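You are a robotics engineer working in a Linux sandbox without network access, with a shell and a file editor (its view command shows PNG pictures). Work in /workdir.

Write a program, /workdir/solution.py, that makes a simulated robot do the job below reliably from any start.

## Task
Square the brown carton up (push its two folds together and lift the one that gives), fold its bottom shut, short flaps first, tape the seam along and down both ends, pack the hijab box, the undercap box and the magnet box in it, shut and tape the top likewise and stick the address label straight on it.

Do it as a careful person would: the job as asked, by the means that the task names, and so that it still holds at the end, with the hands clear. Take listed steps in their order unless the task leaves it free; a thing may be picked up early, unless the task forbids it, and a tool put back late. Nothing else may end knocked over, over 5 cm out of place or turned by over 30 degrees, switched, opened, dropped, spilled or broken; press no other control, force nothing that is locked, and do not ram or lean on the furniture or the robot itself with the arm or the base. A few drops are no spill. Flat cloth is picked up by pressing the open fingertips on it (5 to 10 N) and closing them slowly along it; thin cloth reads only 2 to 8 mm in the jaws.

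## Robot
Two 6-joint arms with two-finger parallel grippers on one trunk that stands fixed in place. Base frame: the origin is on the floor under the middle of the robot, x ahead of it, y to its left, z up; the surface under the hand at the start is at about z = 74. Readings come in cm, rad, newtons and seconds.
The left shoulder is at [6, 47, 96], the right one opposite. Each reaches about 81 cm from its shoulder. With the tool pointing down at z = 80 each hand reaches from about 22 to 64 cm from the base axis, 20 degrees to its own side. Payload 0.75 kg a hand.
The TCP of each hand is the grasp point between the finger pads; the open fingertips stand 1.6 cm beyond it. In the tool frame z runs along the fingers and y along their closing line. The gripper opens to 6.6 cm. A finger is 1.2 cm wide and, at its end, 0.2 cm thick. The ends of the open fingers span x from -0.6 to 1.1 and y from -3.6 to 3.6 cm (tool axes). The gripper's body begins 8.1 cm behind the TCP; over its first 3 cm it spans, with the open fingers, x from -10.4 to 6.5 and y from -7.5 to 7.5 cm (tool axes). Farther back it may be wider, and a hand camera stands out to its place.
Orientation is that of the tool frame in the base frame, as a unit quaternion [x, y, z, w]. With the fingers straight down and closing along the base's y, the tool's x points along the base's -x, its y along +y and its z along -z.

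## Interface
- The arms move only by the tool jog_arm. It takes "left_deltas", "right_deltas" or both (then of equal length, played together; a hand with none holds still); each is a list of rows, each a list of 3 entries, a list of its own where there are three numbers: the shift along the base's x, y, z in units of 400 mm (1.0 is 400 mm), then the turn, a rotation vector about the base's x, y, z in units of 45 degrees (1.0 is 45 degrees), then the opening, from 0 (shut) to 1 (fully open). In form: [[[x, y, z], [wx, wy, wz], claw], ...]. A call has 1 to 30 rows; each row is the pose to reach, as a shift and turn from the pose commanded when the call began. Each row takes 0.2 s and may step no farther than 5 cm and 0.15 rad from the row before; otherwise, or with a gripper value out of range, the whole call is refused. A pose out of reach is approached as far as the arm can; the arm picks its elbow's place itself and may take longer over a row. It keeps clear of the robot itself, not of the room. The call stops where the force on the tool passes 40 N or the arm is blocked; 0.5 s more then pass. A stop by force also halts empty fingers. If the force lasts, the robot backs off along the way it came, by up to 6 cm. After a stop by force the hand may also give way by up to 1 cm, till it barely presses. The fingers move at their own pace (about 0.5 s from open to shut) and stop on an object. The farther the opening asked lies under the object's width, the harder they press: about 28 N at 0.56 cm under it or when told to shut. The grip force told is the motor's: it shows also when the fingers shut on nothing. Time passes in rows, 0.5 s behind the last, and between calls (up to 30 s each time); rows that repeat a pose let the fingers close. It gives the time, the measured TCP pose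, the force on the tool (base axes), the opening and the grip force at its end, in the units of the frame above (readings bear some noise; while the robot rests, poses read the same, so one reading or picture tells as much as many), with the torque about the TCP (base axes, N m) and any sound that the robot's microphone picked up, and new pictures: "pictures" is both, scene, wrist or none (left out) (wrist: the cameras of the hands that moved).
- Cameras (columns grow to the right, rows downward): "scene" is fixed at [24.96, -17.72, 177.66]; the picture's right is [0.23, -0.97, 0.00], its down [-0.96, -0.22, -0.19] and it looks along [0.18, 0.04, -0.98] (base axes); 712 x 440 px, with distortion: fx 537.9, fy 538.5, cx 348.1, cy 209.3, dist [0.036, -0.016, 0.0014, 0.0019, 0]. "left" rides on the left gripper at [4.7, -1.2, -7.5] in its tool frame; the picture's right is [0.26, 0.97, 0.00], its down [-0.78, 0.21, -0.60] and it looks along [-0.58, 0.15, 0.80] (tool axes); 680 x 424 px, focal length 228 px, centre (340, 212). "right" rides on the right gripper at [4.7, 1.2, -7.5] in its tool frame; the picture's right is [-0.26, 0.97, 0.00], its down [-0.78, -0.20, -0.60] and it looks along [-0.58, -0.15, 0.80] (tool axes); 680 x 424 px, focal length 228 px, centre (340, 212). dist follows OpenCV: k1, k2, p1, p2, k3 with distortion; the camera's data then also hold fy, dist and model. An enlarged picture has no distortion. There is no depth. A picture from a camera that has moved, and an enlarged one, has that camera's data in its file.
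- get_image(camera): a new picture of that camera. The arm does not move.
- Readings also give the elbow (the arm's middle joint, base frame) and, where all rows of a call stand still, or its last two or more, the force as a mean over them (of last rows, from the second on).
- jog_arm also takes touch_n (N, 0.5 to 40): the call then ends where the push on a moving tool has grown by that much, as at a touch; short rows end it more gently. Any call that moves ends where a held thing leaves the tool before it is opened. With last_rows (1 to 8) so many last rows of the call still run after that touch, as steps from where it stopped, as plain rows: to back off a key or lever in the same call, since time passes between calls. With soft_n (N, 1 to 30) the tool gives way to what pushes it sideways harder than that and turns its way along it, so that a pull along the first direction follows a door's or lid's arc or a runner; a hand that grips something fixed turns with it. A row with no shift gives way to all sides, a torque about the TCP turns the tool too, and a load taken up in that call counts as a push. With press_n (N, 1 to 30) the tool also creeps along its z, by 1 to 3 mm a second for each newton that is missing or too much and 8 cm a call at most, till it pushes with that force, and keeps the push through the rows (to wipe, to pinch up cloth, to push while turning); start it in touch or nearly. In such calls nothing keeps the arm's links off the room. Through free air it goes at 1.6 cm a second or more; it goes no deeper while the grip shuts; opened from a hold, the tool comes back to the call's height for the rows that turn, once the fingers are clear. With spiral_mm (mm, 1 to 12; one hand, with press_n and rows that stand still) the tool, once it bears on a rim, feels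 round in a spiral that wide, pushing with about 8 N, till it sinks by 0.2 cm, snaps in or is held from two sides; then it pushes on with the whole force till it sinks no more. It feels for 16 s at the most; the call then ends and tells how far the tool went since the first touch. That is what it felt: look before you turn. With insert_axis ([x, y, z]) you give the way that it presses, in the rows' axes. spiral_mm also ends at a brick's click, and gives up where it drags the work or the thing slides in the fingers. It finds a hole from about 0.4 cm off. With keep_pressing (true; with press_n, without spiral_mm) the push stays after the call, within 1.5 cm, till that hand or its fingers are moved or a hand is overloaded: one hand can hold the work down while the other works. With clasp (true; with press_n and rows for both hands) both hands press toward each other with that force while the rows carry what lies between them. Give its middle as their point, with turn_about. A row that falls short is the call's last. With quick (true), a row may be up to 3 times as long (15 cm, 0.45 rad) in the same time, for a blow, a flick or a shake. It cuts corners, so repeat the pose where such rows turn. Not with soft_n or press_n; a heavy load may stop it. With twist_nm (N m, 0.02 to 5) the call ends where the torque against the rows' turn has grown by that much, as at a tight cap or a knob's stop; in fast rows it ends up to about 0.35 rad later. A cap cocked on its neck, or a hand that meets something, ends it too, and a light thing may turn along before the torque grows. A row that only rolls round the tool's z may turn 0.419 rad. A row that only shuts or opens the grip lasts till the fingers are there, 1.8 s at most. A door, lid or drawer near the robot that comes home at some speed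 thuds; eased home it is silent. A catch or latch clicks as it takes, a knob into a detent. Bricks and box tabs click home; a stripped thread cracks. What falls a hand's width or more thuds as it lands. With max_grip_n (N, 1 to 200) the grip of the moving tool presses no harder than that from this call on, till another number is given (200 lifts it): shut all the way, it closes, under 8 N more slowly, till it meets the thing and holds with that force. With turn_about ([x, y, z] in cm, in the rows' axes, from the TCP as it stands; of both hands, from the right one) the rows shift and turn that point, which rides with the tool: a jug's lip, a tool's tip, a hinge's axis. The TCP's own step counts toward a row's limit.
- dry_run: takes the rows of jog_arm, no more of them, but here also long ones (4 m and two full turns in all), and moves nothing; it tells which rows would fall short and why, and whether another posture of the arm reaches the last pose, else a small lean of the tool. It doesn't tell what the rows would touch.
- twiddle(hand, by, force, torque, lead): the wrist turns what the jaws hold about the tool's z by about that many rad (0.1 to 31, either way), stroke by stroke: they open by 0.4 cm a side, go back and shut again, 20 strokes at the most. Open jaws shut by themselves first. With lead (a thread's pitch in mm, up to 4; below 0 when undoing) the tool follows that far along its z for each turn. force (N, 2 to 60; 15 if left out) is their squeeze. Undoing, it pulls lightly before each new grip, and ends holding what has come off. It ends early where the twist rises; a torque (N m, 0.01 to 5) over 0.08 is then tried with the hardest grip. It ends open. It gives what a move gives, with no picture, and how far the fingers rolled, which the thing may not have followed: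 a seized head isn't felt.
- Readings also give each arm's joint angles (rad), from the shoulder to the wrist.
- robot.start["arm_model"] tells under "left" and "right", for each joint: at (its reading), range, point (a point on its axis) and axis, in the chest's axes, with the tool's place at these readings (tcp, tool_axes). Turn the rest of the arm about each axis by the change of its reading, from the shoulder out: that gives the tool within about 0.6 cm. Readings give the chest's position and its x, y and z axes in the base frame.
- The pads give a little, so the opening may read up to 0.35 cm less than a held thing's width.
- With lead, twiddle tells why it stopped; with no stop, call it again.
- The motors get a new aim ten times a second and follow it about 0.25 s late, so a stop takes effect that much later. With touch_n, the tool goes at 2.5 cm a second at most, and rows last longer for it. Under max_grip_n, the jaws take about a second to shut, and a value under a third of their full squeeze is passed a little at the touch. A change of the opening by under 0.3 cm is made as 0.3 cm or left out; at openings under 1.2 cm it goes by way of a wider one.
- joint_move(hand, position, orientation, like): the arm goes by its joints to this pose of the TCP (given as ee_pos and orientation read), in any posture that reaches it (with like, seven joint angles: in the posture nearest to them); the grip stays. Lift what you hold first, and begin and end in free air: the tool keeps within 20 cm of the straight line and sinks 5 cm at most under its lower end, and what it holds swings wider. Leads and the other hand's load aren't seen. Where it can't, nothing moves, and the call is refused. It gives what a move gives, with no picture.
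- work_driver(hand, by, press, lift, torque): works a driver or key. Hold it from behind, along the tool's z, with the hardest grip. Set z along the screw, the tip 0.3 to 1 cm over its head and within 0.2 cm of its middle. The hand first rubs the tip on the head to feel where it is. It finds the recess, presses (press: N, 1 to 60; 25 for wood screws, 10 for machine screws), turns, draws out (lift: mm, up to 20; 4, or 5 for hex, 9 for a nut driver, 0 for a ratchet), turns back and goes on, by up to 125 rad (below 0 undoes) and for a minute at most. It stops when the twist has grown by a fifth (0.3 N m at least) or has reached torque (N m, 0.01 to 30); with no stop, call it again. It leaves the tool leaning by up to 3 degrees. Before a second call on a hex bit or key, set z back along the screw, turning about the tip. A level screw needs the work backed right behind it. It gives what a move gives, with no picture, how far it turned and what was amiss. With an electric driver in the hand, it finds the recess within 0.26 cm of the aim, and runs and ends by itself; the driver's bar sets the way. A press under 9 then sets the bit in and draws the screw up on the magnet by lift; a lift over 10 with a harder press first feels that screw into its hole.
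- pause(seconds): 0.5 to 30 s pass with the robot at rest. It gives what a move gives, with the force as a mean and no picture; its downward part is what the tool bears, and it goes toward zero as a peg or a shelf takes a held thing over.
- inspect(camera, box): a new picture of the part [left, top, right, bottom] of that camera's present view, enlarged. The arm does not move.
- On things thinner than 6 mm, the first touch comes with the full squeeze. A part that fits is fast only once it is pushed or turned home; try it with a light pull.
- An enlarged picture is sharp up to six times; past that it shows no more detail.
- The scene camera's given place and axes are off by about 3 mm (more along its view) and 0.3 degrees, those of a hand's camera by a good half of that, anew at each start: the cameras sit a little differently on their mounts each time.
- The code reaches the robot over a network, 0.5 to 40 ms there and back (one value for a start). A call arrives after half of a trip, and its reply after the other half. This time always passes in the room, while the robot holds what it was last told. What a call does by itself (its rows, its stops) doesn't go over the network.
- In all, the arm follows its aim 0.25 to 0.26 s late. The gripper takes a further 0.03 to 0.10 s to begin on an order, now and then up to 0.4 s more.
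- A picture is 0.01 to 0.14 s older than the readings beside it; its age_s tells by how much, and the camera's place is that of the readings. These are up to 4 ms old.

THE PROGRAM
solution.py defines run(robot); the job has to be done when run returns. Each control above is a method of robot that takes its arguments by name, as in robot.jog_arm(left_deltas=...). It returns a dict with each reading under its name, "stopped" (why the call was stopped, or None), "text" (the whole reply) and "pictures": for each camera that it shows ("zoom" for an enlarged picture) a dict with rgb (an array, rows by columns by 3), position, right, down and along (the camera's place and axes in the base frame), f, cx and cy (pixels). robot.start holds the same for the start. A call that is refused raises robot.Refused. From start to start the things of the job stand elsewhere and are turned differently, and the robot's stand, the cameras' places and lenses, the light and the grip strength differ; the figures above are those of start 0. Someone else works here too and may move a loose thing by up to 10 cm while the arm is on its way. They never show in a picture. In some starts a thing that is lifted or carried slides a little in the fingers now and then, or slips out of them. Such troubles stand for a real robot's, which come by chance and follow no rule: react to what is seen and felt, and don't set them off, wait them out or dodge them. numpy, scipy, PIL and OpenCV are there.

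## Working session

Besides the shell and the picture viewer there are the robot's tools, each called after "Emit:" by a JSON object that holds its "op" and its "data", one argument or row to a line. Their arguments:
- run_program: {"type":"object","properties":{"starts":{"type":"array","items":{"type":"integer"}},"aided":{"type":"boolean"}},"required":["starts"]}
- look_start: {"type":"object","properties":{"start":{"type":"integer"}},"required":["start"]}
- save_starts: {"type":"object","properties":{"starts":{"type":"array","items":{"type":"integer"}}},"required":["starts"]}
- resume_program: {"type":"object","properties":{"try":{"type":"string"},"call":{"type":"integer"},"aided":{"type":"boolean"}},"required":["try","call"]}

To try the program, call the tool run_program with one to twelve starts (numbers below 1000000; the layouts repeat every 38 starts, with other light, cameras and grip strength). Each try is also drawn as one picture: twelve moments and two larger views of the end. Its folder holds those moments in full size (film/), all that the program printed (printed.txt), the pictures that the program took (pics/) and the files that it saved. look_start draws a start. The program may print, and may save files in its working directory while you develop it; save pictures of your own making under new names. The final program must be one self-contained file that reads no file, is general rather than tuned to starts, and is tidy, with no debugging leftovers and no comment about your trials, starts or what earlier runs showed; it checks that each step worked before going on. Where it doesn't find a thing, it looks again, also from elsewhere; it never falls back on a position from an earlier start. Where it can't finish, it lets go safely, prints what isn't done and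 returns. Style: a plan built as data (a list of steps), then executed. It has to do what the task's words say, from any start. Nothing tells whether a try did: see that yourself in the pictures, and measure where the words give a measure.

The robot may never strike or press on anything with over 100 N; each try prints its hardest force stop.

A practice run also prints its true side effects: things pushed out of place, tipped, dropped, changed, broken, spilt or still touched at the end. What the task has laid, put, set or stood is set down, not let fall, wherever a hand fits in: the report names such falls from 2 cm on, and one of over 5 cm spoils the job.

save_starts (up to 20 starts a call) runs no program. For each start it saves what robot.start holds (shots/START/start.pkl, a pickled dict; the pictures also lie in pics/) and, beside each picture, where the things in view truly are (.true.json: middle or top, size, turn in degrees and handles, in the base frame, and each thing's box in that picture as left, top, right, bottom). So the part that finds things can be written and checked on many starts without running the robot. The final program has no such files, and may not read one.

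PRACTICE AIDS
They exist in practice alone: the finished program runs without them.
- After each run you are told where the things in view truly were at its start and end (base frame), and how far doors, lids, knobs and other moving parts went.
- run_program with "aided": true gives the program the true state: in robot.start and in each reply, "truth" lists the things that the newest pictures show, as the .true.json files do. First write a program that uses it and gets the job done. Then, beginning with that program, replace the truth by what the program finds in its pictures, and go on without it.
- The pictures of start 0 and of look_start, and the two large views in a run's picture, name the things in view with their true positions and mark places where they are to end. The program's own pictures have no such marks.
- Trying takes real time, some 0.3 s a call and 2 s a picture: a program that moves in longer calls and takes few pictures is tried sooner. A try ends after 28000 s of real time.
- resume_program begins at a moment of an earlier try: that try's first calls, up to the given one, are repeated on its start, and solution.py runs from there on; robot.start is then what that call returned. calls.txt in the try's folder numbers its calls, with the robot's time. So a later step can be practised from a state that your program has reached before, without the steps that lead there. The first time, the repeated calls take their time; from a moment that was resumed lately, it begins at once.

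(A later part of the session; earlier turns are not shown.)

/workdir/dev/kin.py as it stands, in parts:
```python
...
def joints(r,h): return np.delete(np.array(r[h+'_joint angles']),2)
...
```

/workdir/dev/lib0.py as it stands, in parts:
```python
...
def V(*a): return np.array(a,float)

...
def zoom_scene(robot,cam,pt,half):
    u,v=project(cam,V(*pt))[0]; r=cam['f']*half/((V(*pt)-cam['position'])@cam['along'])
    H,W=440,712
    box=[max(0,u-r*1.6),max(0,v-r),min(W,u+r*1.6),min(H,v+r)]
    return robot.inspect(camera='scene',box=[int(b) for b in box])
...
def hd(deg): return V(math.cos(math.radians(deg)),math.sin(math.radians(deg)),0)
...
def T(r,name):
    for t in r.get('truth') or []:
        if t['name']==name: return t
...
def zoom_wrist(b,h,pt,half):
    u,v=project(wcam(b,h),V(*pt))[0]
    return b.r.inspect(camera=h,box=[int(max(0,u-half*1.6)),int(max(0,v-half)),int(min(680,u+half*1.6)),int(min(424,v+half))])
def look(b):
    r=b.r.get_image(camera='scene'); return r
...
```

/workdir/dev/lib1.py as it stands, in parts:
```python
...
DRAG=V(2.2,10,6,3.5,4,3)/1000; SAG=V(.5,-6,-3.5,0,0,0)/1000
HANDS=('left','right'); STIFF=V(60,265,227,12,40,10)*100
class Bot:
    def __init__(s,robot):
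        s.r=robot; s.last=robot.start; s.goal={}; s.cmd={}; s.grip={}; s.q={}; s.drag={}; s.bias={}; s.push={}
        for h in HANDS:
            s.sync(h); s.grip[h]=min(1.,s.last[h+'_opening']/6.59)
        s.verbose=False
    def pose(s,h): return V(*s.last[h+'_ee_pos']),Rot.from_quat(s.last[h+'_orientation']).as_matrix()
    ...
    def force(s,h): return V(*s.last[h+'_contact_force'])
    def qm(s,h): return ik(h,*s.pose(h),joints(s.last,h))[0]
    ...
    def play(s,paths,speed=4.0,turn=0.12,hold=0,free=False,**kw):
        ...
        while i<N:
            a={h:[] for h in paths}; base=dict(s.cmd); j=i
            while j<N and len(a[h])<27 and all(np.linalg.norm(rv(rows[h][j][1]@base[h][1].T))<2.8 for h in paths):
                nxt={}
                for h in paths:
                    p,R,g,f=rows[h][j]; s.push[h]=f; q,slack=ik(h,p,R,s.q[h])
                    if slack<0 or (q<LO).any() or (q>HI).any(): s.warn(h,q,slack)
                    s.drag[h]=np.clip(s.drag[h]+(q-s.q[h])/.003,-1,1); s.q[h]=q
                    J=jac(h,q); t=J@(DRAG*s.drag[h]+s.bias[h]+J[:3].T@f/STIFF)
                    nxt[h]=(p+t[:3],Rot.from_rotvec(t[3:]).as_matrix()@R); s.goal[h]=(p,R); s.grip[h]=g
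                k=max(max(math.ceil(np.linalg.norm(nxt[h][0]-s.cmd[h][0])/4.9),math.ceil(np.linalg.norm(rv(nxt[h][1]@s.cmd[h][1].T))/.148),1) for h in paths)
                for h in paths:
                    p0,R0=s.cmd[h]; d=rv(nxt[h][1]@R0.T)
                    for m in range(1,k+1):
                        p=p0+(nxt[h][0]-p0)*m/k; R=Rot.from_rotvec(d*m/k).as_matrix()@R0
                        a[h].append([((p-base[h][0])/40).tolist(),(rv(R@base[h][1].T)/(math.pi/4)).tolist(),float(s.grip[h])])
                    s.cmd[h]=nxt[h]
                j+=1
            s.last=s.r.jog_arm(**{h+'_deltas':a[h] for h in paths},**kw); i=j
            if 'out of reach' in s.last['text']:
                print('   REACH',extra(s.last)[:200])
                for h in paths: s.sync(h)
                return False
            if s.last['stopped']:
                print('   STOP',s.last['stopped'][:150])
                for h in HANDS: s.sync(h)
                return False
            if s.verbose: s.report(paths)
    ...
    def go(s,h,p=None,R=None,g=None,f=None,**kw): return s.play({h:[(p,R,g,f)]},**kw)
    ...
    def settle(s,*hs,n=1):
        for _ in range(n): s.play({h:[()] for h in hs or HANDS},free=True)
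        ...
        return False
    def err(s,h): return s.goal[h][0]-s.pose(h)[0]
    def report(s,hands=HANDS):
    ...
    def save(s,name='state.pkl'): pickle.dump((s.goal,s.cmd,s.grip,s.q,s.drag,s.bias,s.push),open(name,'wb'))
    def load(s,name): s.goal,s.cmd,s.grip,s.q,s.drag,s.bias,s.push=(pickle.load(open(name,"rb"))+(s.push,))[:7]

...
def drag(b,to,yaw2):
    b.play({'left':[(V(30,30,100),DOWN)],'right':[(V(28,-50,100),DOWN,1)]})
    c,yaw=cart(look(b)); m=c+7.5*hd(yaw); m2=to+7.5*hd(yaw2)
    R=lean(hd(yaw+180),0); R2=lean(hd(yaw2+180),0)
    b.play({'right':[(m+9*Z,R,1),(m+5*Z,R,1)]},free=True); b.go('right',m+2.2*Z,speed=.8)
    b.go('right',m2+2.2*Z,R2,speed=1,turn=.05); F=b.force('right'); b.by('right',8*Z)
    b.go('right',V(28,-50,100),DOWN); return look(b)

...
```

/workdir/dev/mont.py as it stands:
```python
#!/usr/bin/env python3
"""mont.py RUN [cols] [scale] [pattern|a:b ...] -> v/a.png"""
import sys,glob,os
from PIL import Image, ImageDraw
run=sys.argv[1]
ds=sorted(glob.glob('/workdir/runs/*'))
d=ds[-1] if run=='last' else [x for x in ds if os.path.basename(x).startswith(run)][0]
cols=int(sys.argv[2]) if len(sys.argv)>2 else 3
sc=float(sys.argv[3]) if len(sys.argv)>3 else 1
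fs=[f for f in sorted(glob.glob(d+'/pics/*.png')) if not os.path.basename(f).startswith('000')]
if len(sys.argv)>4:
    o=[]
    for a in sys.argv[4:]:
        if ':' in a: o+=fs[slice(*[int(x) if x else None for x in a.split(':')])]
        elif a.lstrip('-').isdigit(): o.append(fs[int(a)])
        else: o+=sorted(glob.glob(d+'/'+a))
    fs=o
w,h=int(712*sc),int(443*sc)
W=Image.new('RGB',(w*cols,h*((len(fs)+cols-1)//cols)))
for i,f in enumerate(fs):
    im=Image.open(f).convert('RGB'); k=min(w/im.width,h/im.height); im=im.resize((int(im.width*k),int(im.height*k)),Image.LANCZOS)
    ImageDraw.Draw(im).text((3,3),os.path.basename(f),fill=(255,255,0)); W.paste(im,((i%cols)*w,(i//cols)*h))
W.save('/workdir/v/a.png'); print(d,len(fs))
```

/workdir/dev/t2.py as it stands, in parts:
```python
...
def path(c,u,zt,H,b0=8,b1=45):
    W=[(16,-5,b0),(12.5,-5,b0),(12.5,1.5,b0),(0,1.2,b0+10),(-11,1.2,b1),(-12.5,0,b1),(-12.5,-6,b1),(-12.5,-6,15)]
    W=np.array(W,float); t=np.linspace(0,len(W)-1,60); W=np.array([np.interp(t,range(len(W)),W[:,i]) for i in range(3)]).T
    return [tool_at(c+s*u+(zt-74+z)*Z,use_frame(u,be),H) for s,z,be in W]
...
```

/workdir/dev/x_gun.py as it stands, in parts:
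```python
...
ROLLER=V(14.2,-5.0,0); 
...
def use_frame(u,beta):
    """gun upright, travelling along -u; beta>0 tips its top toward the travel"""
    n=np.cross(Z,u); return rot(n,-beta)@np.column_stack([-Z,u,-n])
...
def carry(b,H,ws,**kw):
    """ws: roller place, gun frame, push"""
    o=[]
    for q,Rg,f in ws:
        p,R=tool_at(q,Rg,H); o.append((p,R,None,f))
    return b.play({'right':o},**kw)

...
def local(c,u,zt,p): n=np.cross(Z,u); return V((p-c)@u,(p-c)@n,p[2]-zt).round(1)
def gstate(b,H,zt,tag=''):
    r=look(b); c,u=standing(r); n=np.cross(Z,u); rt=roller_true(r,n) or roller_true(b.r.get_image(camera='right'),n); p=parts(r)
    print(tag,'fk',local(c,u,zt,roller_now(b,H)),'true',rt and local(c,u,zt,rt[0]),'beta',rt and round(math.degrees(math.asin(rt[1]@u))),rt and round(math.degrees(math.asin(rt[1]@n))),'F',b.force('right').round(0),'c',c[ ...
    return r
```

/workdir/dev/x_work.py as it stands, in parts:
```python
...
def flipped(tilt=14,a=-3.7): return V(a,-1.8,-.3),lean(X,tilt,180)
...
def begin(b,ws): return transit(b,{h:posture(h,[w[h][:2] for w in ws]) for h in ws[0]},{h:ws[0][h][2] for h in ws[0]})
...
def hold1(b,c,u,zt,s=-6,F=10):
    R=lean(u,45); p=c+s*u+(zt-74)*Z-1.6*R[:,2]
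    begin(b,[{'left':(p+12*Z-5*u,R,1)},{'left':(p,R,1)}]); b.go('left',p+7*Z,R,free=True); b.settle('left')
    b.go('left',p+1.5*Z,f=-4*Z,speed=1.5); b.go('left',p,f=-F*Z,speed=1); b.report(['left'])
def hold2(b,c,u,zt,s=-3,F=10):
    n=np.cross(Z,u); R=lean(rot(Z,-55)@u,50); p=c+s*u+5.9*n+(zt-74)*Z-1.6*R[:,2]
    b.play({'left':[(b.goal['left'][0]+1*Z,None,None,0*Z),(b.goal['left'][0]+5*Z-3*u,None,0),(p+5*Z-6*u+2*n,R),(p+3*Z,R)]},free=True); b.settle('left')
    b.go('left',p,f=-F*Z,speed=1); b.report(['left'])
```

Emit:
{"op": "resume_program", "data": {
  "try": "049_start22",
  "call": 135,
  "aided": true
}}

```text
start 22: the program ran to its end; ended at 269 s after 16 calls; force stops 6, the hardest at 40 N; side effects: swap carton right is still touched; swap carton front bottom is still touched; picture: runs/051_start22/film.png
truly, at the start (base frame, cm): brown carton middle [38.6, -7.2, 74.2], turned -85.0 degrees; hijab box middle [48.9, 30.0, 75.9], turned -92.0 degrees; brown carton inside top [34.2, -7.5, 81.8], turned -85.0 degrees; undercap box middle [47.6, 11.6, 75.7], turned 17.0 degrees; magnet box middle [34.1, 22.8, 75.3], turned -104.0 degrees; address label middle [60.0, 24.3, 81.5], turned -60.0 degrees; rung bracket middle [38.3, 40.5, 76.1], turned -90.0 degrees; brown carton left bottom flap middle [29.9, -4.4, 74.8], turned to 0.0 degrees (shut 90.0, open 0.0); brown carton front bottom flap middle [29.8, -7.9, 74.2], turned to 0.0 degrees (shut 90.0, open 0.0); rung bracket middle [44.1, 40.5, 76.1], turned -86.0 degrees; brown carton left wall middle [38.4, -3.7, 74.8], turned to 2.0 degrees (shut 90.0, open 0.0); rung bracket middle [32.5, 40.5, 76.1], turned -94.0 degrees; rung bracket middle [49.9, 40.5, 76.1],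 turned -94.0 degrees; brown carton back bottom flap middle [31.0, -22.8, 75.1], turned to 0.0 degrees (shut 90.0, open 0.0); brown carton back wall middle [39.9, -22.1, 75.1], turned to 178.0 degrees (shut 90.0, open 0.0); rung middle [46.5, 45.7, 75.9], turned 0.0 degrees
truly, at the end (base frame, cm): brown carton middle [38.4, -16.9, 86.6], turned -59.0 degrees; hijab box middle [48.9, 30.0, 75.9], turned -92.0 degrees; brown carton inside top [45.0, -12.9, 91.1], turned -59.0 degrees; undercap box middle [47.6, 11.6, 75.7], turned 17.0 degrees; magnet box middle [34.1, 22.8, 75.3], turned -104.0 degrees; address label middle [60.0, 24.3, 81.5], turned -60.0 degrees; brown carton right bottom flap middle [49.1, -19.4, 91.1], turned to 92.9 degrees (shut 90.0, open 0.0); brown carton right wall middle [51.0, -22.8, 86.6], turned to 87.4 degrees (shut 90.0, open 0.0); brown carton front bottom flap middle [41.7, -14.9, 91.7], turned to 89.5 degrees (shut 90.0, open 0.0); brown carton back bottom flap middle [48.6, -11.5, 91.7], turned to 90.3 degrees (shut 90.0, open 0.0); brown carton right top flap middle [50.9, -22.8, 78.1], turned to 0.0 degrees (shut 90.0, open 0.0); red tape gun middle [43.3, 5.0, 80.2], turned -141.0 degrees; brown carton left wall middle [39.4, -3.6, 86.6], turned to 87.4 degrees (shut 90.0, open 0.0); brown carton back wall middle [51.9, -9.5, 86.6], turned to 92.6 degrees (shut 90.0, open 0.0); brown carton left bottom flap middle [41.2, -7.0, 91.1], turned to 94.0 degrees (shut 90.0, open 0.0); brown carton left top flap middle [39.4, -3.6, 78.2], turned to 0.7 degrees (shut 90.0, open 0.0)
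truly, parts that move: brown carton left bottom flap turns from 90 (shut) to 0 (open) degrees: 0 at the start, 0 to 94.3 on the way, 94 at the end; brown carton front bottom flap turns from 90 (shut) to 0 (open) degrees: 0 at the start, 0 to 89.5 on the way, 89.5 at the end; brown carton left wall turns from 90 (shut) to 0 (open) degrees: 2 at the start, 2 to 87.4 on the way, 87.4 at the end; brown carton back bottom flap turns from 90 (shut) to 0 (open) degrees: 0 at the start, 0 to 90.4 on the way, 90.3 at the end; brown carton back wall turns from 90 (shut) to 0 (open) degrees: 178 at the start, 92.6 to 178 on the way, 92.6 at the end; brown carton right bottom flap turns from 90 (shut) to 0 (open) degrees: 93.2 at the start, 92.9 to 93.2 on the way, 92.9 at the end; brown carton left top flap turns from 90 (shut) to 0 (open) degrees: -0 at the start, -0 to 0.8 on the way, 0.7 at the end; brown carton back top flap turns from 90 (shut) to 0 (open) degrees: 1.8 at the start, -0.2 to 2.9 on the way, 2.9 at the end
   WARN right [ 1.46  1.05  0.2   1.95 -1.31 -2.75] -1.2
   REACH right hand out of reach, approached as far as the arm can: row 5 (row 5: the arm is stretched; short by 0.8 cm and 0.0 rad)
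   STOP stopped in row 1 (right hand): the force on the tool passed its limit at 40 N (the readings are from after the stop); the commanded pose is now the me
   STOP stopped in row 2 (right hand): the force on the tool passed its limit at 40 N (the readings are from after the stop); the commanded pose is now the me
   posture right [ 0.3  0.5  1.3  0.6  1.5 -2. ] m0.73 w1.46 s8
   STOP stopped in row 9 (right hand): the force on the tool passed its limit at 40 N (the readings are from after the stop) (hand on the other arm); the comm
   posture left [ 1.   0.   1.9 -0.1  0.6 -0. ] m1.18 w0.64 s21
```

```bash
cd /workdir; python dev/mont.py last 2 1 -4:
```

```text
/workdir/runs/051_start22 4
```

View /workdir/v/a.png

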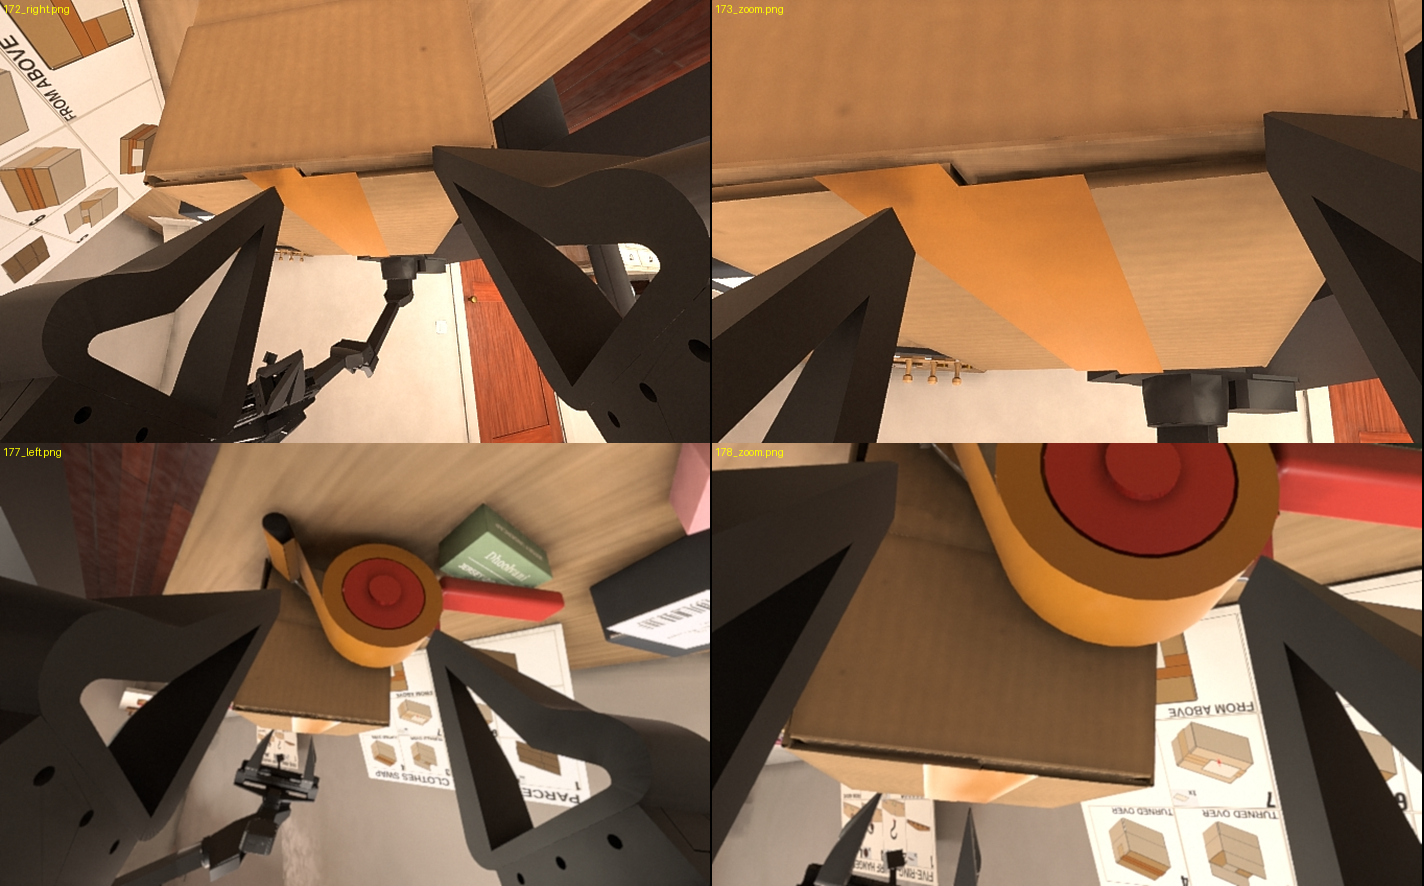

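```bash
cd /workdir; tail -1 runs/050_start22/calls.txt; cat > solution.py <<'E'
import sys; sys.path.insert(0,'/workdir/dev')
from x_work import *
def run(robot):
    robot.start.update(robot.pause(seconds=.5))
    b=Bot(robot); c,u=V(33.7,14.5,74),hd(-79); n=np.cross(Z,u)
    b.by('right',-30*Y); b.go('right',g=1,hold=3)
    r=look(b); zoom_scene(robot,r['pictures']['scene'],c+11*u+15*Z,8)
    for h,d in(('right',u),):
        p,R=aim(h,c+29*d+22*Z-3*n,c+11*d+14*Z); begin(b,[{h:(p+8*Z,R,1)}]); b.go(h,p,R); robot.get_image(camera=h); zoom_wrist(b,h,c+11*d+15*Z,90)
E
```

```text
138 257.6 s jog_arm
```

Emit:
{"op": "resume_program", "data": {
  "try": "050_start22",
  "call": 138,
  "aided": true
}}

```text
start 22: the program crashed; ended at 265 s after 7 calls; force stops 0; side effects: none; picture: runs/052_start22/film.png
truly, at the start (base frame, cm): brown carton middle [38.6, -7.2, 74.2], turned -85.0 degrees; hijab box middle [48.9, 30.0, 75.9], turned -92.0 degrees; brown carton inside top [34.2, -7.5, 81.8], turned -85.0 degrees; undercap box middle [47.6, 11.6, 75.7], turned 17.0 degrees; magnet box middle [34.1, 22.8, 75.3], turned -104.0 degrees; address label middle [60.0, 24.3, 81.5], turned -60.0 degrees; rung bracket middle [38.3, 40.5, 76.1], turned -90.0 degrees; brown carton left bottom flap middle [29.9, -4.4, 74.8], turned to 0.0 degrees (shut 90.0, open 0.0); brown carton front bottom flap middle [29.8, -7.9, 74.2], turned to 0.0 degrees (shut 90.0, open 0.0); rung bracket middle [44.1, 40.5, 76.1], turned -86.0 degrees; brown carton left wall middle [38.4, -3.7, 74.8], turned to 2.0 degrees (shut 90.0, open 0.0); rung bracket middle [32.5, 40.5, 76.1], turned -94.0 degrees; rung bracket middle [49.9, 40.5, 76.1], turned -94.0 degrees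; brown carton back bottom flap middle [31.0, -22.8, 75.1], turned to 0.0 degrees (shut 90.0, open 0.0); brown carton back wall middle [39.9, -22.1, 75.1], turned to 178.0 degrees (shut 90.0, open 0.0); rung middle [46.5, 45.7, 75.9], turned 0.0 degrees
truly, at the end (base frame, cm): brown carton middle [26.2, 13.0, 86.6], turned -79.0 degrees; hijab box middle [48.9, 30.0, 75.9], turned -92.0 degrees; brown carton inside top [33.8, 14.5, 91.1], turned -79.0 degrees; undercap box middle [48.6, 12.0, 75.7], turned 19.0 degrees; magnet box middle [32.5, 28.7, 75.3], turned -84.0 degrees; address label middle [60.0, 24.3, 81.5], turned -60.0 degrees; brown carton right bottom flap middle [35.3, 6.9, 91.1], turned to 93.2 degrees (shut 90.0, open 0.0); brown carton back bottom flap middle [38.4, 14.7, 94.0], turned to 53.4 degrees (shut 90.0, open 0.0); brown carton right wall middle [35.9, 3.2, 86.6], turned to 87.5 degrees (shut 90.0, open 0.0); brown carton back wall middle [41.4, 15.3, 86.6], turned to 92.5 degrees (shut 90.0, open 0.0); brown carton front bottom flap middle [29.0, 13.5, 94.3], turned to 46.8 degrees (shut 90.0, open 0.0); brown carton left bottom flap middle [32.3, 21.4, 91.0], turned to 94.1 degrees (shut 90.0, open 0.0); brown carton back top flap middle [41.4, 15.3, 77.8], turned to 0.6 degrees (shut 90.0, open 0.0); brown carton left wall middle [31.8, 25.1, 86.6], turned to 87.5 degrees (shut 90.0, open 0.0); brown carton front top flap middle [26.2, 13.0, 77.8], turned to 0.4 degrees (shut 90.0, open 0.0); leaflet middle [74.5, -7.7, 87.3], turned -99.0 degrees
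truly, parts that move: brown carton left bottom flap turns from 90 (shut) to 0 (open) degrees: 0 at the start, 0 to 94.3 on the way, 94.1 at the end; brown carton front bottom flap turns from 90 (shut) to 0 (open) degrees: 0 at the start, 0 to 87.2 on the way, 46.8 at the end; brown carton left wall turns from 90 (shut) to 0 (open) degrees: 2 at the start, 2 to 87.6 on the way, 87.5 at the end; brown carton back bottom flap turns from 90 (shut) to 0 (open) degrees: 0 at the start, 0 to 90.4 on the way, 53.4 at the end; brown carton back wall turns from 90 (shut) to 0 (open) degrees: 178 at the start, 92.4 to 178 on the way, 92.5 at the end; brown carton right bottom flap turns from 90 (shut) to 0 (open) degrees: 93.2 at the start, 92.9 to 93.2 on the way, 93.2 at the end; brown carton left top flap turns from 90 (shut) to 0 (open) degrees: -0 at the start, -0 to 1 on the way, 1 at the end; brown carton back top flap turns from 90 (shut) to 0 (open) degrees: 1.8 at the start, -0.5 to 1.8 on the way, 0.6 at the end
   REACH right hand out of reach, approached as far as the arm can: row 1 (row 1: the arm can't take that pose from this posture; short by 0.0 cm and 0.07 rad) | heard: thud
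   posture right [ 0.8  0.3  1.5  0.4  1.  -1.2] m0.96 w1.03 s13
Traceback (most recent call last):
  File "solution.py", line 9, in run
    p,R=aim(h,c+29*d+22*Z-3*n,c+11*d+14*Z); begin(b,[{h:(p+8*Z,R,1)}]); b.go(h,p,R); robot.get_image(camera=h); zoom_wrist(b,h,c+11*d+15*Z,90)
                                            ~~~~~^^^^^^^^^^^^^^^^^^^^^
  File "/workdir/dev/x_work.py", line 114, in begin
    def begin(b,ws): return transit(b,{h:posture(h,[w[h][:2] for w in ws]) for h in ws[0]},{h:ws[0][h][2] for h in ws[0]})
                            ~~~~~~~^^^^^^^^^^^^^^^^^^^^^^^^^^^^^^^^^^^^^^^^^^^^^^^^^^^^^^^^^^^^^^^^^^^^^^^^^^^^^^^^^^^^^^^
  File "/workdir/dev/x_work.py", line 134, in transit
    p,M=fk(h,R[h][2]); b.last=b.r.joint_move(hand=h,position=p.tolist(),orientation=Rot.from_matrix(M).as_quat().tolist(),like=np.insert(R[h][2],2,0).tolist()); b.sync(h)
                              ~~~~~~~~~~~~~~^^^^^^^^^^^^^^^^^^^^^^^^^^^^^^^^^^^^^^^^^^^^^^^^^^^^^^^^^^^^^^^^^^^^^^^^^^^^^^^^^^^^^^^^^^^^^^^^^^^^^^^^^^^^^^^^^^^
Refused: it found no way there; nothing moved
```

```bash
cd /workdir; python dev/mont.py last 2 .8 -4:
```

```text
/workdir/runs/052_start22 2
```

View /workdir/v/a.png

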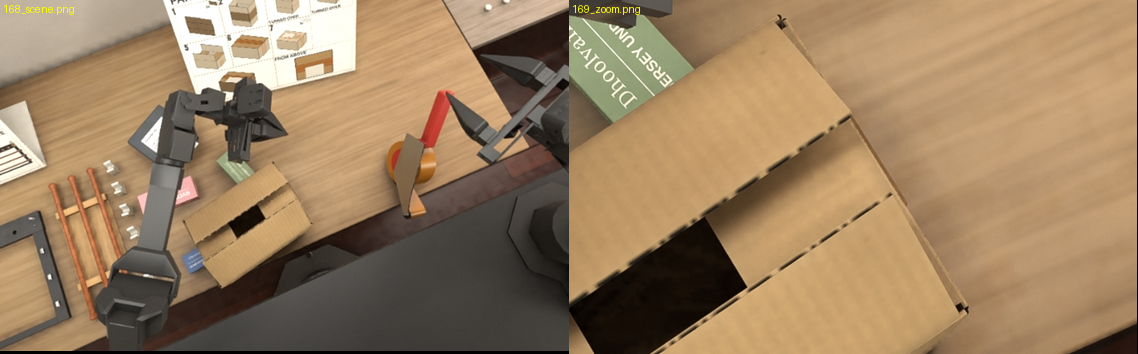

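```bash
cd /workdir; python - <<'E'
from PIL import Image
im=Image.open('runs/052_start22/pics/169_zoom.png'); print(im.size)
im.crop((300,100,520,330)).resize((880,920),Image.LANCZOS).resize((660,690)).save('v/a.png')
E
```

```text
(712, 443)
```

View /workdir/v/a.png

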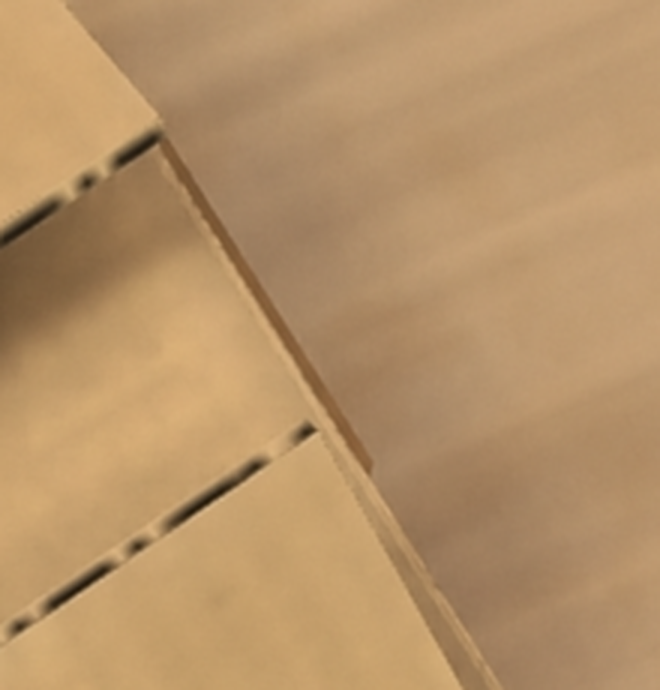

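```bash
cd /workdir; cat >> dev/x_work.py <<'E'
READY=V(.1,-.35,2.0)
def route(q0,q1):
    if q0[4]*q1[4]>0: return [q0,q1]
    k=q1 if q0[4]>0 else q0
    a=np.r_[READY,k[3],math.copysign(.3,q0[4]),k[5]]; e=a.copy(); e[4]=-a[4]
    return [q0,a,e,q1]
def view_wall(b,h,c,d,zt):
    n=np.cross(Z,d); p,R=aim(h,c+29*d+(zt-70)*Z,c+11*d+(zt-78)*Z); begin(b,[{h:(p+8*Z,R,1)}]); b.go(h,p,R); zoom_wrist(b,h,c+11*d+(zt-78)*Z,100)
E
cat > solution.py <<'E'
import sys; sys.path.insert(0,'/workdir/dev')
from x_work import *
def run(robot):
    robot.start.update(robot.pause(seconds=.5))
    b=Bot(robot); c,u=V(33.7,14.5,74),hd(-79); n=np.cross(Z,u)
    b.by('left',15*Z+20*Y)
    view_wall(b,'right',c,u,91.85)
E
tail -8 runs/052_start22/calls.txt
```

```text
137 256.2 s get_image
138 257.6 s jog_arm
139 258.6 s pause
140 260.8 s jog_arm
141 263.0 s jog_arm
142 263.0 s get_image
143 263.1 s inspect
144 265.2 s jog_arm
```

Emit:
{"op": "resume_program", "data": {
  "try": "052_start22",
  "call": 143,
  "aided": true
}}

```text
start 22: the program ran to its end; ended at 274 s after 7 calls; force stops 0; side effects: none; picture: runs/053_start22/film.png
truly, at the start (base frame, cm): brown carton middle [38.6, -7.2, 74.2], turned -85.0 degrees; hijab box middle [48.9, 30.0, 75.9], turned -92.0 degrees; brown carton inside top [34.2, -7.5, 81.8], turned -85.0 degrees; undercap box middle [47.6, 11.6, 75.7], turned 17.0 degrees; magnet box middle [34.1, 22.8, 75.3], turned -104.0 degrees; address label middle [60.0, 24.3, 81.5], turned -60.0 degrees; rung bracket middle [38.3, 40.5, 76.1], turned -90.0 degrees; brown carton left bottom flap middle [29.9, -4.4, 74.8], turned to 0.0 degrees (shut 90.0, open 0.0); brown carton front bottom flap middle [29.8, -7.9, 74.2],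 turned to 0.0 degrees (shut 90.0, open 0.0); rung bracket middle [44.1, 40.5, 76.1], turned -86.0 degrees; brown carton left wall middle [38.4, -3.7, 74.8], turned to 2.0 degrees (shut 90.0, open 0.0); rung bracket middle [32.5, 40.5, 76.1], turned -94.0 degrees; rung bracket middle [49.9, 40.5, 76.1], turned -94.0 degrees; brown carton back bottom flap middle [31.0, -22.8, 75.1], turned to 0.0 degrees (shut 90.0, open 0.0); brown carton back wall middle [39.9, -22.1, 75.1], turned to 178.0 degrees (shut 90.0, open 0.0); rung middle [46.5, 45.7, 75.9], turned 0.0 degrees
truly, at the end (base frame, cm): brown carton middle [26.2, 13.0, 86.6], turned -79.0 degrees; hijab box middle [48.9, 30.0, 75.9], turned -92.0 degrees; brown carton inside top [33.8, 14.5, 91.1], turned -79.0 degrees; undercap box middle [48.6, 12.0, 75.7], turned 19.0 degrees; magnet box middle [32.5, 28.7, 75.3], turned -84.0 degrees; address label middle [60.0, 24.3, 81.5], turned -60.0 degrees; brown carton right wall middle [35.9, 3.2, 86.6], turned to 87.5 degrees (shut 90.0, open 0.0); brown carton right bottom flap middle [35.3, 6.9, 91.1], turned to 93.2 degrees (shut 90.0, open 0.0); brown carton right top flap middle [35.9, 3.2, 78.2], turned to 0.0 degrees (shut 90.0, open 0.0); brown carton back bottom flap middle [38.4, 14.7, 94.0], turned to 53.4 degrees (shut 90.0, open 0.0); brown carton front bottom flap middle [29.0, 13.5, 94.3], turned to 46.8 degrees (shut 90.0, open 0.0); brown carton back wall middle [41.4, 15.3, 86.6], turned to 92.5 degrees (shut 90.0, open 0.0); brown carton back top flap middle [41.4, 15.3, 77.8], turned to 0.6 degrees (shut 90.0, open 0.0); brown carton front top flap middle [26.2, 13.0, 77.8], turned to 0.4 degrees (shut 90.0, open 0.0); brown carton left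 bottom flap middle [32.3, 21.4, 91.0], turned to 94.1 degrees (shut 90.0, open 0.0); red tape gun middle [33.9, -32.2, 76.7], turned 143.0 degrees
truly, parts that move: brown carton left bottom flap turns from 90 (shut) to 0 (open) degrees: 0 at the start, 0 to 94.1 on the way, 94.1 at the end; brown carton front bottom flap turns from 90 (shut) to 0 (open) degrees: 0 at the start, 0 to 53 on the way, 46.8 at the end; brown carton left wall turns from 90 (shut) to 0 (open) degrees: 2 at the start, 2 to 87.5 on the way, 87.5 at the end; brown carton back bottom flap turns from 90 (shut) to 0 (open) degrees: 0 at the start, 0 to 53.4 on the way, 53.4 at the end; brown carton back wall turns from 90 (shut) to 0 (open) degrees: 178 at the start, 92.5 to 178 on the way, 92.5 at the end; brown carton right bottom flap turns from 90 (shut) to 0 (open) degrees: 92.9 at the start, 92.9 to 93.2 on the way, 93.2 at the end; brown carton right wall turns from 90 (shut) to 0 (open) degrees: 87.4 at the start, 87.4 to 87.5 on the way, 87.5 at the end; brown carton front top flap turns from 90 (shut) to 0 (open) degrees: 0.1 at the start, 0.1 to 0.4 on the way, 0.4 at the end
   posture right [ 0.7  0.4  1.4  0.5  1.2 -1.4] m0.86 w1.16 s10
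```

```bash
cd /workdir; python dev/mont.py last 1 1 -1:
```

```text
/workdir/runs/053_start22 1
```

View /workdir/v/a.png

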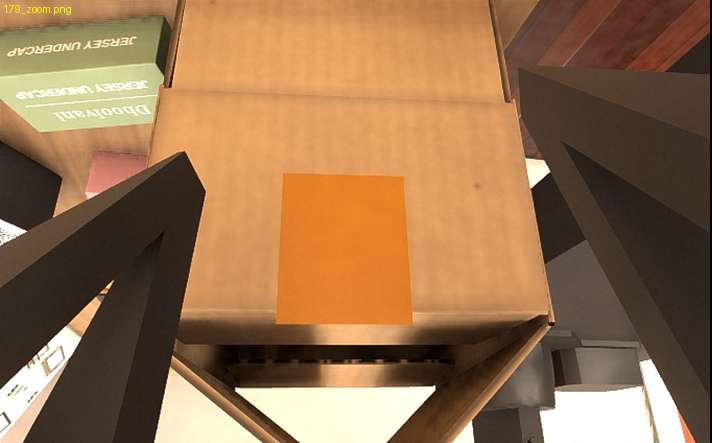

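```bash
cd /workdir; python - <<'E'
s=open('dev/lib1.py').read()
s=s.replace("s.push={}\n","s.push={}; s.point={h:0*Z for h in HANDS}; s.cargo={h:(0,0*Z) for h in HANDS}\n",1)
s=s.replace("t=J@(DRAG*s.drag[h]+s.bias[h]+J[:3].T@f/STIFF)","W,at=s.cargo[h]; wr=np.r_[f+W*Z,np.cross(R@s.point[h],f)+np.cross(R@at,W*Z)]; t=J@(DRAG*s.drag[h]+s.bias[h]+J.T@wr/STIFF)")
s=s.replace("def err(s,h): return s.goal[h][0]-s.pose(h)[0]","def err(s,h): p,R=s.pose(h); return s.goal[h][0]-p+(s.goal[h][1]-R)@s.point[h]")
open('dev/lib1.py','w').write(s)
E
cat >> dev/x_work.py <<'E'
def armed(b,H):
    b.point['right']=H[1].T@(ROLLER-H[0]); b.cargo['right']=(4.5,H[1].T@(V(2,0,0)-H[0])); b.bias['right']=SAG.copy()
def taper(b,H,c,u,zt,off):
    n=np.cross(Z,u)
    def W(s,z,be,fu=0,fz=0): return (c+(s-off[0])*u-off[1]*n+(zt-74+z-off[2])*Z,use_frame(u,be),fu*u+fz*Z)
    def mv(tag,*ws,**kw):
        carry(b,H,[W(*w) for w in ws],speed=1.2,turn=.06,**kw); print('e',local(0*Z,u,0,b.err('right')),end=' '); r=gstate(b,H,zt,tag); return r
    return mv
E
cat > solution.py <<'E'
import sys; sys.path.insert(0,'/workdir/dev')
from x_work import *
def run(robot):
    robot.start.update(robot.pause(seconds=.5))
    b=Bot(robot); b.load('/workdir/runs/048_start22/state.pkl'); zt=91.85; H=flipped(); armed(b,H)
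    c,u=V(40.7,-5.15,74),hd(-64.5); n=np.cross(Z,u)
    hold1(b,c,u,zt,-8,12)
    mv=taper(b,H,c,u,zt,V(.8,.6,-.6))
    mv('near',(16,-6,-30)); print(b.q['right']-b.qm('right'),b.bias['right']); b.settle('right',n=2); print(b.bias['right'])
    mv('press',(12.6,-6,-30),(12.6,-6,-30,-4))
    mv('up',(12.6,-1.2,-30,-4))
    mv('over',(13.2,-.6,-30,0),(13.2,2.4,-25,0),(10.8,2.4,-10))
    mv('land',(10.6,1.2,0,0,-4))
    mv('top',(7,1.2,0,-1,-4))
    mv('-15',(7,1.2,-15,-1,-4),(3,1.2,-15,-1,-4))
    hold2(b,c,u,zt); b.save()
    mv('-28',(3,1.2,-28,-1,-4),(-1,1.2,-28,-1,-4))
    mv('-38',(-1,1.2,-38,-1,-4),(-5,1.2,-38,-1,-4))
    r=mv('-48',(-5,1.2,-48,-1,-4),(-9,1.2,-48,-1,-4));  robot.get_image(camera='left')
    r=mv('lift',(-9,4,-20));r=mv('lift',(-9,7,10)); r=mv('lift',(-9,10,40)); r=mv('lift',(-9,14,40));  zoom_scene(robot,r['pictures']['scene'],c+16*Z,12); robot.get_image(camera='left')
E
```

```text
(no output)
```

Emit:
{"op": "resume_program", "data": {
  "try": "048_start22",
  "call": 99,
  "aided": true
}}

```text
start 22: the program ran to its end; ended at 258 s after 42 calls; force stops 0; side effects: swap gun is still touched; picture: runs/054_start22/film.png
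truly, at the start (base frame, cm): brown carton middle [38.6, -7.2, 74.2], turned -85.0 degrees; hijab box middle [48.9, 30.0, 75.9], turned -92.0 degrees; brown carton inside top [34.2, -7.5, 81.8], turned -85.0 degrees; undercap box middle [47.6, 11.6, 75.7], turned 17.0 degrees; magnet box middle [34.1, 22.8, 75.3], turned -104.0 degrees; address label middle [60.0, 24.3, 81.5], turned -60.0 degrees; rung bracket middle [38.3, 40.5, 76.1], turned -90.0 degrees; brown carton left bottom flap middle [29.9, -4.4, 74.8], turned to 0.0 degrees (shut 90.0, open 0.0); brown carton front bottom flap middle [29.8, -7.9, 74.2], turned to 0.0 degrees (shut 90.0, open 0.0); rung bracket middle [44.1, 40.5, 76.1], turned -86.0 degrees; brown carton left wall middle [38.4, -3.7, 74.8], turned to 2.0 degrees (shut 90.0, open 0.0); rung bracket middle [32.5, 40.5, 76.1], turned -94.0 degrees; rung bracket middle [49.9, 40.5, 76.1], turned -94.0 degrees; brown carton back bottom flap middle [31.0, -22.8, 75.1], turned to 0.0 degrees (shut 90.0, open 0.0); brown carton back wall middle [39.9, -22.1, 75.1], turned to 178.0 degrees (shut 90.0, open 0.0); rung middle [46.5, 45.7, 75.9], turned 0.0 degrees
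truly, at the end (base frame, cm): brown carton middle [33.1, -8.5, 86.6], turned -65.0 degrees; hijab box middle [48.9, 30.0, 75.9], turned -92.0 degrees; brown carton inside top [40.1, -5.3, 91.1], turned -65.0 degrees; undercap box middle [47.6, 11.6, 75.7], turned 17.0 degrees; magnet box middle [34.1, 22.8, 75.3], turned -104.0 degrees; address label middle [60.0, 24.3, 81.5], turned -60.0 degrees; red tape gun middle [36.0, 8.9, 119.3], turned -61.0 degrees; brown carton back wall middle [47.3, -2.6, 86.6], turned to 92.6 degrees (shut 90.0, open 0.0); brown carton back bottom flap middle [44.5, -3.9, 94.0], turned to 53.3 degrees (shut 90.0, open 0.0); brown carton left bottom flap middle [36.9, 1.1, 91.0], turned to 94.2 degrees (shut 90.0, open 0.0); brown carton left wall middle [35.5, 4.6, 86.6], turned to 87.4 degrees (shut 90.0, open 0.0); brown carton back top flap middle [47.3, -2.6, 77.8], turned to -0.3 degrees (shut 90.0, open 0.0); brown carton front bottom flap middle [35.9, -7.2, 94.0], turned to 53.2 degrees (shut 90.0, open 0.0); brown carton right bottom flap middle [43.4, -12.2, 91.1], turned to 93.2 degrees (shut 90.0, open 0.0); brown carton left top flap middle [35.5, 4.6, 78.2], turned to -0.0 degrees (shut 90.0, open 0.0); brown carton right wall middle [44.9, -15.7, 86.6], turned to 87.4 degrees (shut 90.0, open 0.0)
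truly, parts that move: brown carton left bottom flap turns from 90 (shut) to 0 (open) degrees: 0 at the start, 0 to 94.3 on the way, 94.2 at the end; brown carton front bottom flap turns from 90 (shut) to 0 (open) degrees: 0 at the start, 0 to 90.3 on the way, 53.2 at the end; brown carton left wall turns from 90 (shut) to 0 (open) degrees: 2 at the start, 2 to 87.4 on the way, 87.4 at the end; brown carton back bottom flap turns from 90 (shut) to 0 (open) degrees: 0 at the start, 0 to 90.4 on the way, 53.3 at the end; brown carton back wall turns from 90 (shut) to 0 (open) degrees: 178 at the start, 92.6 to 178 on the way, 92.6 at the end; brown carton right bottom flap turns from 90 (shut) to 0 (open) degrees: 93.2 at the start, 93.2 to 93.2 on the way, 93.2 at the end; brown carton left top flap turns from 90 (shut) to 0 (open) degrees: -0 at the start, -0 to -0 on the way, -0 at the end; brown carton back top flap turns from 90 (shut) to 0 (open) degrees: 1.8 at the start, -0.3 to 6.3 on the way, -0.3 at the end
   posture left [ 0.9 -0.   1.8  0.3  0.6 -0.5] m0.93 w0.29 s19
t=221 l p=[36.4  3.5 93.3] e=[ 0.3 -0.4 -0.3] eR=[-1.  2.  2.] F=[ 3. -2. 22.] op=6.57 
e [ 0.5 -0.5 -1.7] near fk [14.9  0.8 -3.7] true [16.3  1.  -4.5] beta -29 0 F [0. 1. 3.] c [40.4 -5.1] -67 [90, 88, 1, 1] 
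[-0.03  0.04 -0.02 -0.09 -0.    0.06] [ 0.   -0.01 -0.    0.    0.    0.  ]
[-0.02  0.04 -0.04 -0.06  0.    0.05]
e [ 0.5 -0.3 -0.3] press fk [11.4  0.5 -5.1] true [12.8  0.7 -5.8] beta -30 -2 F [  3.  -2. -16.] c [40.4 -5.1] -67 [90, 88, 1] 
e [ 0.7 -0.9 -0.7] up fk [11.5  1.   0.1] true [12.8  1.3 -0.7] beta -31 -1 F [  4.  -2. -14.] c [40.4 -4.9] -67 [90, 88, 1, 1] 
e [-1.  -1.7 -0.6] over fk [11.1  1.8  3.6] true [11.6  2.1  3. ] beta -7 1 F [-5. -3. -6.] c [40.4 -5.1] -67 [90, 88, 1, 1] 
e [-1.  -1.6 -0.2] land fk [10.9  1.7  2. ] true [11.3  2.3  1.6] beta 4 1 F [-8. -8. -5.] c [40.4 -5.1] -67 [90, 88, 1, 1] 
e [ 0.3 -1.5 -0.1] top fk [6.  1.5 1.9] true [6.4 2.  1.6] beta 2 1 F [-7. -8. -4.] c [40.4 -5.1] -67 [90, 88, 1, 1] 
e [-0.2 -1.3 -0.2] -15 fk [2.5 1.1 2. ] true [3.  1.4 1.4] beta -12 0 F [-6. -9. -2.] c [40.4 -5.1] -67 [90, 89, 1, 1] 
t=243 l p=[45.7  2.  92.4] e=[-0.4 -0.8  0.5] eR=[-3.  3.  1.] F=[ 6. -2. 22.] op=0.0 
e [-0.3 -1.3 -0.7] -28 fk [-1.3  0.6  2.5] true [-0.7  0.5  1.8] beta -26 0 F [-4. -9. -1.] c [40.7 -4.9] -64 [86, 86, 3, 0] 
e [ 0.3 -1.3 -0.7] -38 fk [-5.9  0.6  2.5] true [-5.   0.4  1.7] beta -37 -1 F [-4. -8. -0.] c [40.7 -4.9] -64 [86, 86, 3, 0] 
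e [-0.9 -2.2 -0.8] -48 fk [-9.1  1.   2.6] true [-7.9  0.4  1.3] beta -41 -1 F [-3. -9.  8.] c [41.3  -5.05] -64 [90, 90, 6, -3] heard: snap
e [-0.6 -2.6 -1. ] lift fk [-9.2  2.5  5.6] true [-8.8  2.1  5. ] beta -17 1 F [ -5. -12.  -6.] c [40.1 -5.3] -65 [59, 0, 53] heard: rip
e [-0.9 -3.4 -1.7] lift fk [-8.8  3.3  9.3] true [-8.5  3.1  8.9] beta 14 3 F [ -4. -16.  -9.] c [40.1 -5.3] -65 [53, 0, 53] 
e [-1.1 -3.1 -2.2] lift fk [-8.6  3.  12.8] true [-8.4  2.8 12.8] beta 44 2 F [ -4. -22. -10.] c [40.1 -5.3] -65 [53, 0, 53] 
   WARN right [ 1.43  0.88  0.2   1.95 -1.3  -2.87] -0.4
   REACH right hand out of reach, approached as far as the arm can: row 2 (row 2: the arm is stretched; short by 0.8 cm and 0.017 rad)
e [0. 0. 0.] lift fk [-8.5  2.9 13.8] true [-8.3  2.7 13.8] beta 44 2 F [ -1. -10.  -4.] c [40.1 -5.3] -65 [53, 0, 53] right hand out of reach, approached as far as the arm can: row 2 (row 2: the arm is stretched; short by 0.8 cm and 0.017 rad)
```

```bash
cd /workdir; python dev/mont.py last 2 1 'pics/*left.png' 'pics/*zoom.png'
```

```text
/workdir/runs/054_start22 3
```

View /workdir/v/a.png

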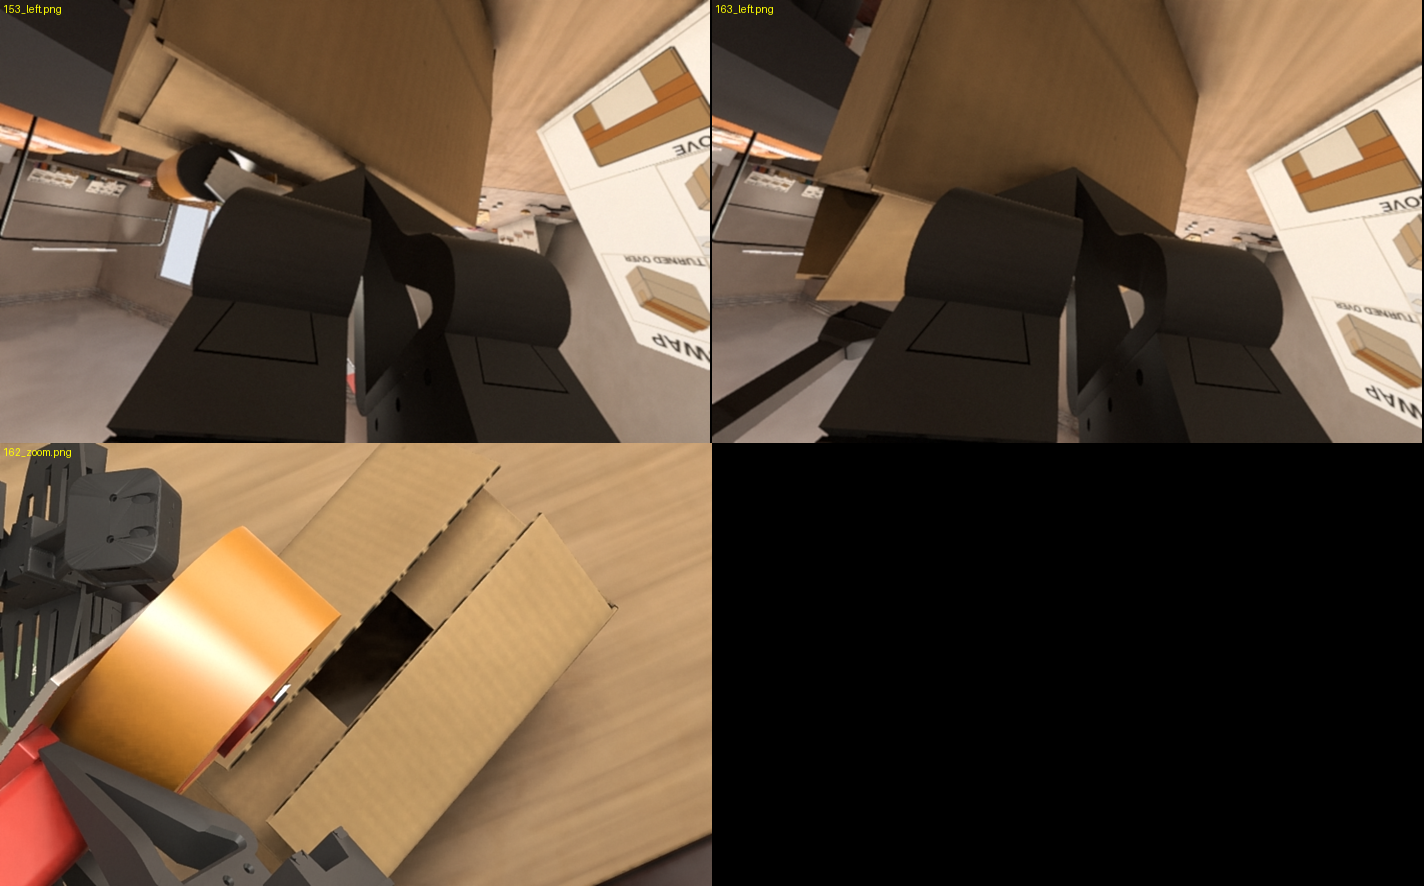

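```bash
cd /workdir; python - <<'E'
s=open('dev/lib1.py').read()
s=s.replace("            if 'out of reach' in s.last['text']:","            LOG.append({h:(s.cmd[h],s.goal[h],s.pose(h),joints(s.last,h),s.drag[h].copy(),s.force(h),V(*s.last[h+'_moment'])) for h in paths})\n            if 'out of reach' in s.last['text']:")
s=s.replace("HANDS=(","LOG=[]\nHANDS=(",1)
open('dev/lib1.py','w').write(s)
E
cat > solution.py <<'E'
import sys; sys.path.insert(0,'/workdir/dev')
from x_work import *
def run(robot):
    robot.start.update(robot.pause(seconds=.5))
    b=Bot(robot); b.load('/workdir/runs/048_start22/state.pkl'); zt=91.85; H=flipped(); b.bias['right']=SAG.copy()
    c,u=V(40.7,-5.15,74),hd(-64.5); n=np.cross(Z,u)
    b.go('left',V(28,45,110))
    P=[(20,-2,8),(20,-6,-10),(20,-6,-30),(20,-6,-45),(20,-2,-45),(20,2,-45),(20,8,-30),(16,8,0),(12,8,0),(8,8,10),(4,8,20),(0,8,30),(-4,8,40)]
    for s,z,be in P+P[-2::-1]:
        carry(b,H,[(c+s*u+(zt-74+z)*Z,use_frame(u,be),0*Z)],speed=1.2,turn=.06); b.play({'right':[()]})
    pickle.dump(LOG,open('log.pkl','wb'))
E
cat > dev/t7.py <<'E'
import sys,glob; sys.path.insert(0,'/workdir/dev')
from x_work import *
L=pickle.load(open(sorted(glob.glob('/workdir/runs/*/log.pkl'))[-1],'rb')); H=flipped(); at=H[1].T@(V(2,0,0)-H[0])
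for i,l in enumerate(L):
    if 'right' not in l or i%2: continue
    cmd,goal,pose,q,dr,F,M=l['right']; qc=ik('right',*cmd,q)[0]; qm=ik('right',*pose,q)[0]
    J=jac('right',q); t=J.T@np.r_[Z,np.cross(pose[1]@at,Z)]/STIFF
    print(q.round(1),((qc-qm)*1000).round(),(t*1000).round(1),dr.round(0))
E
```

```text
(no output)
```

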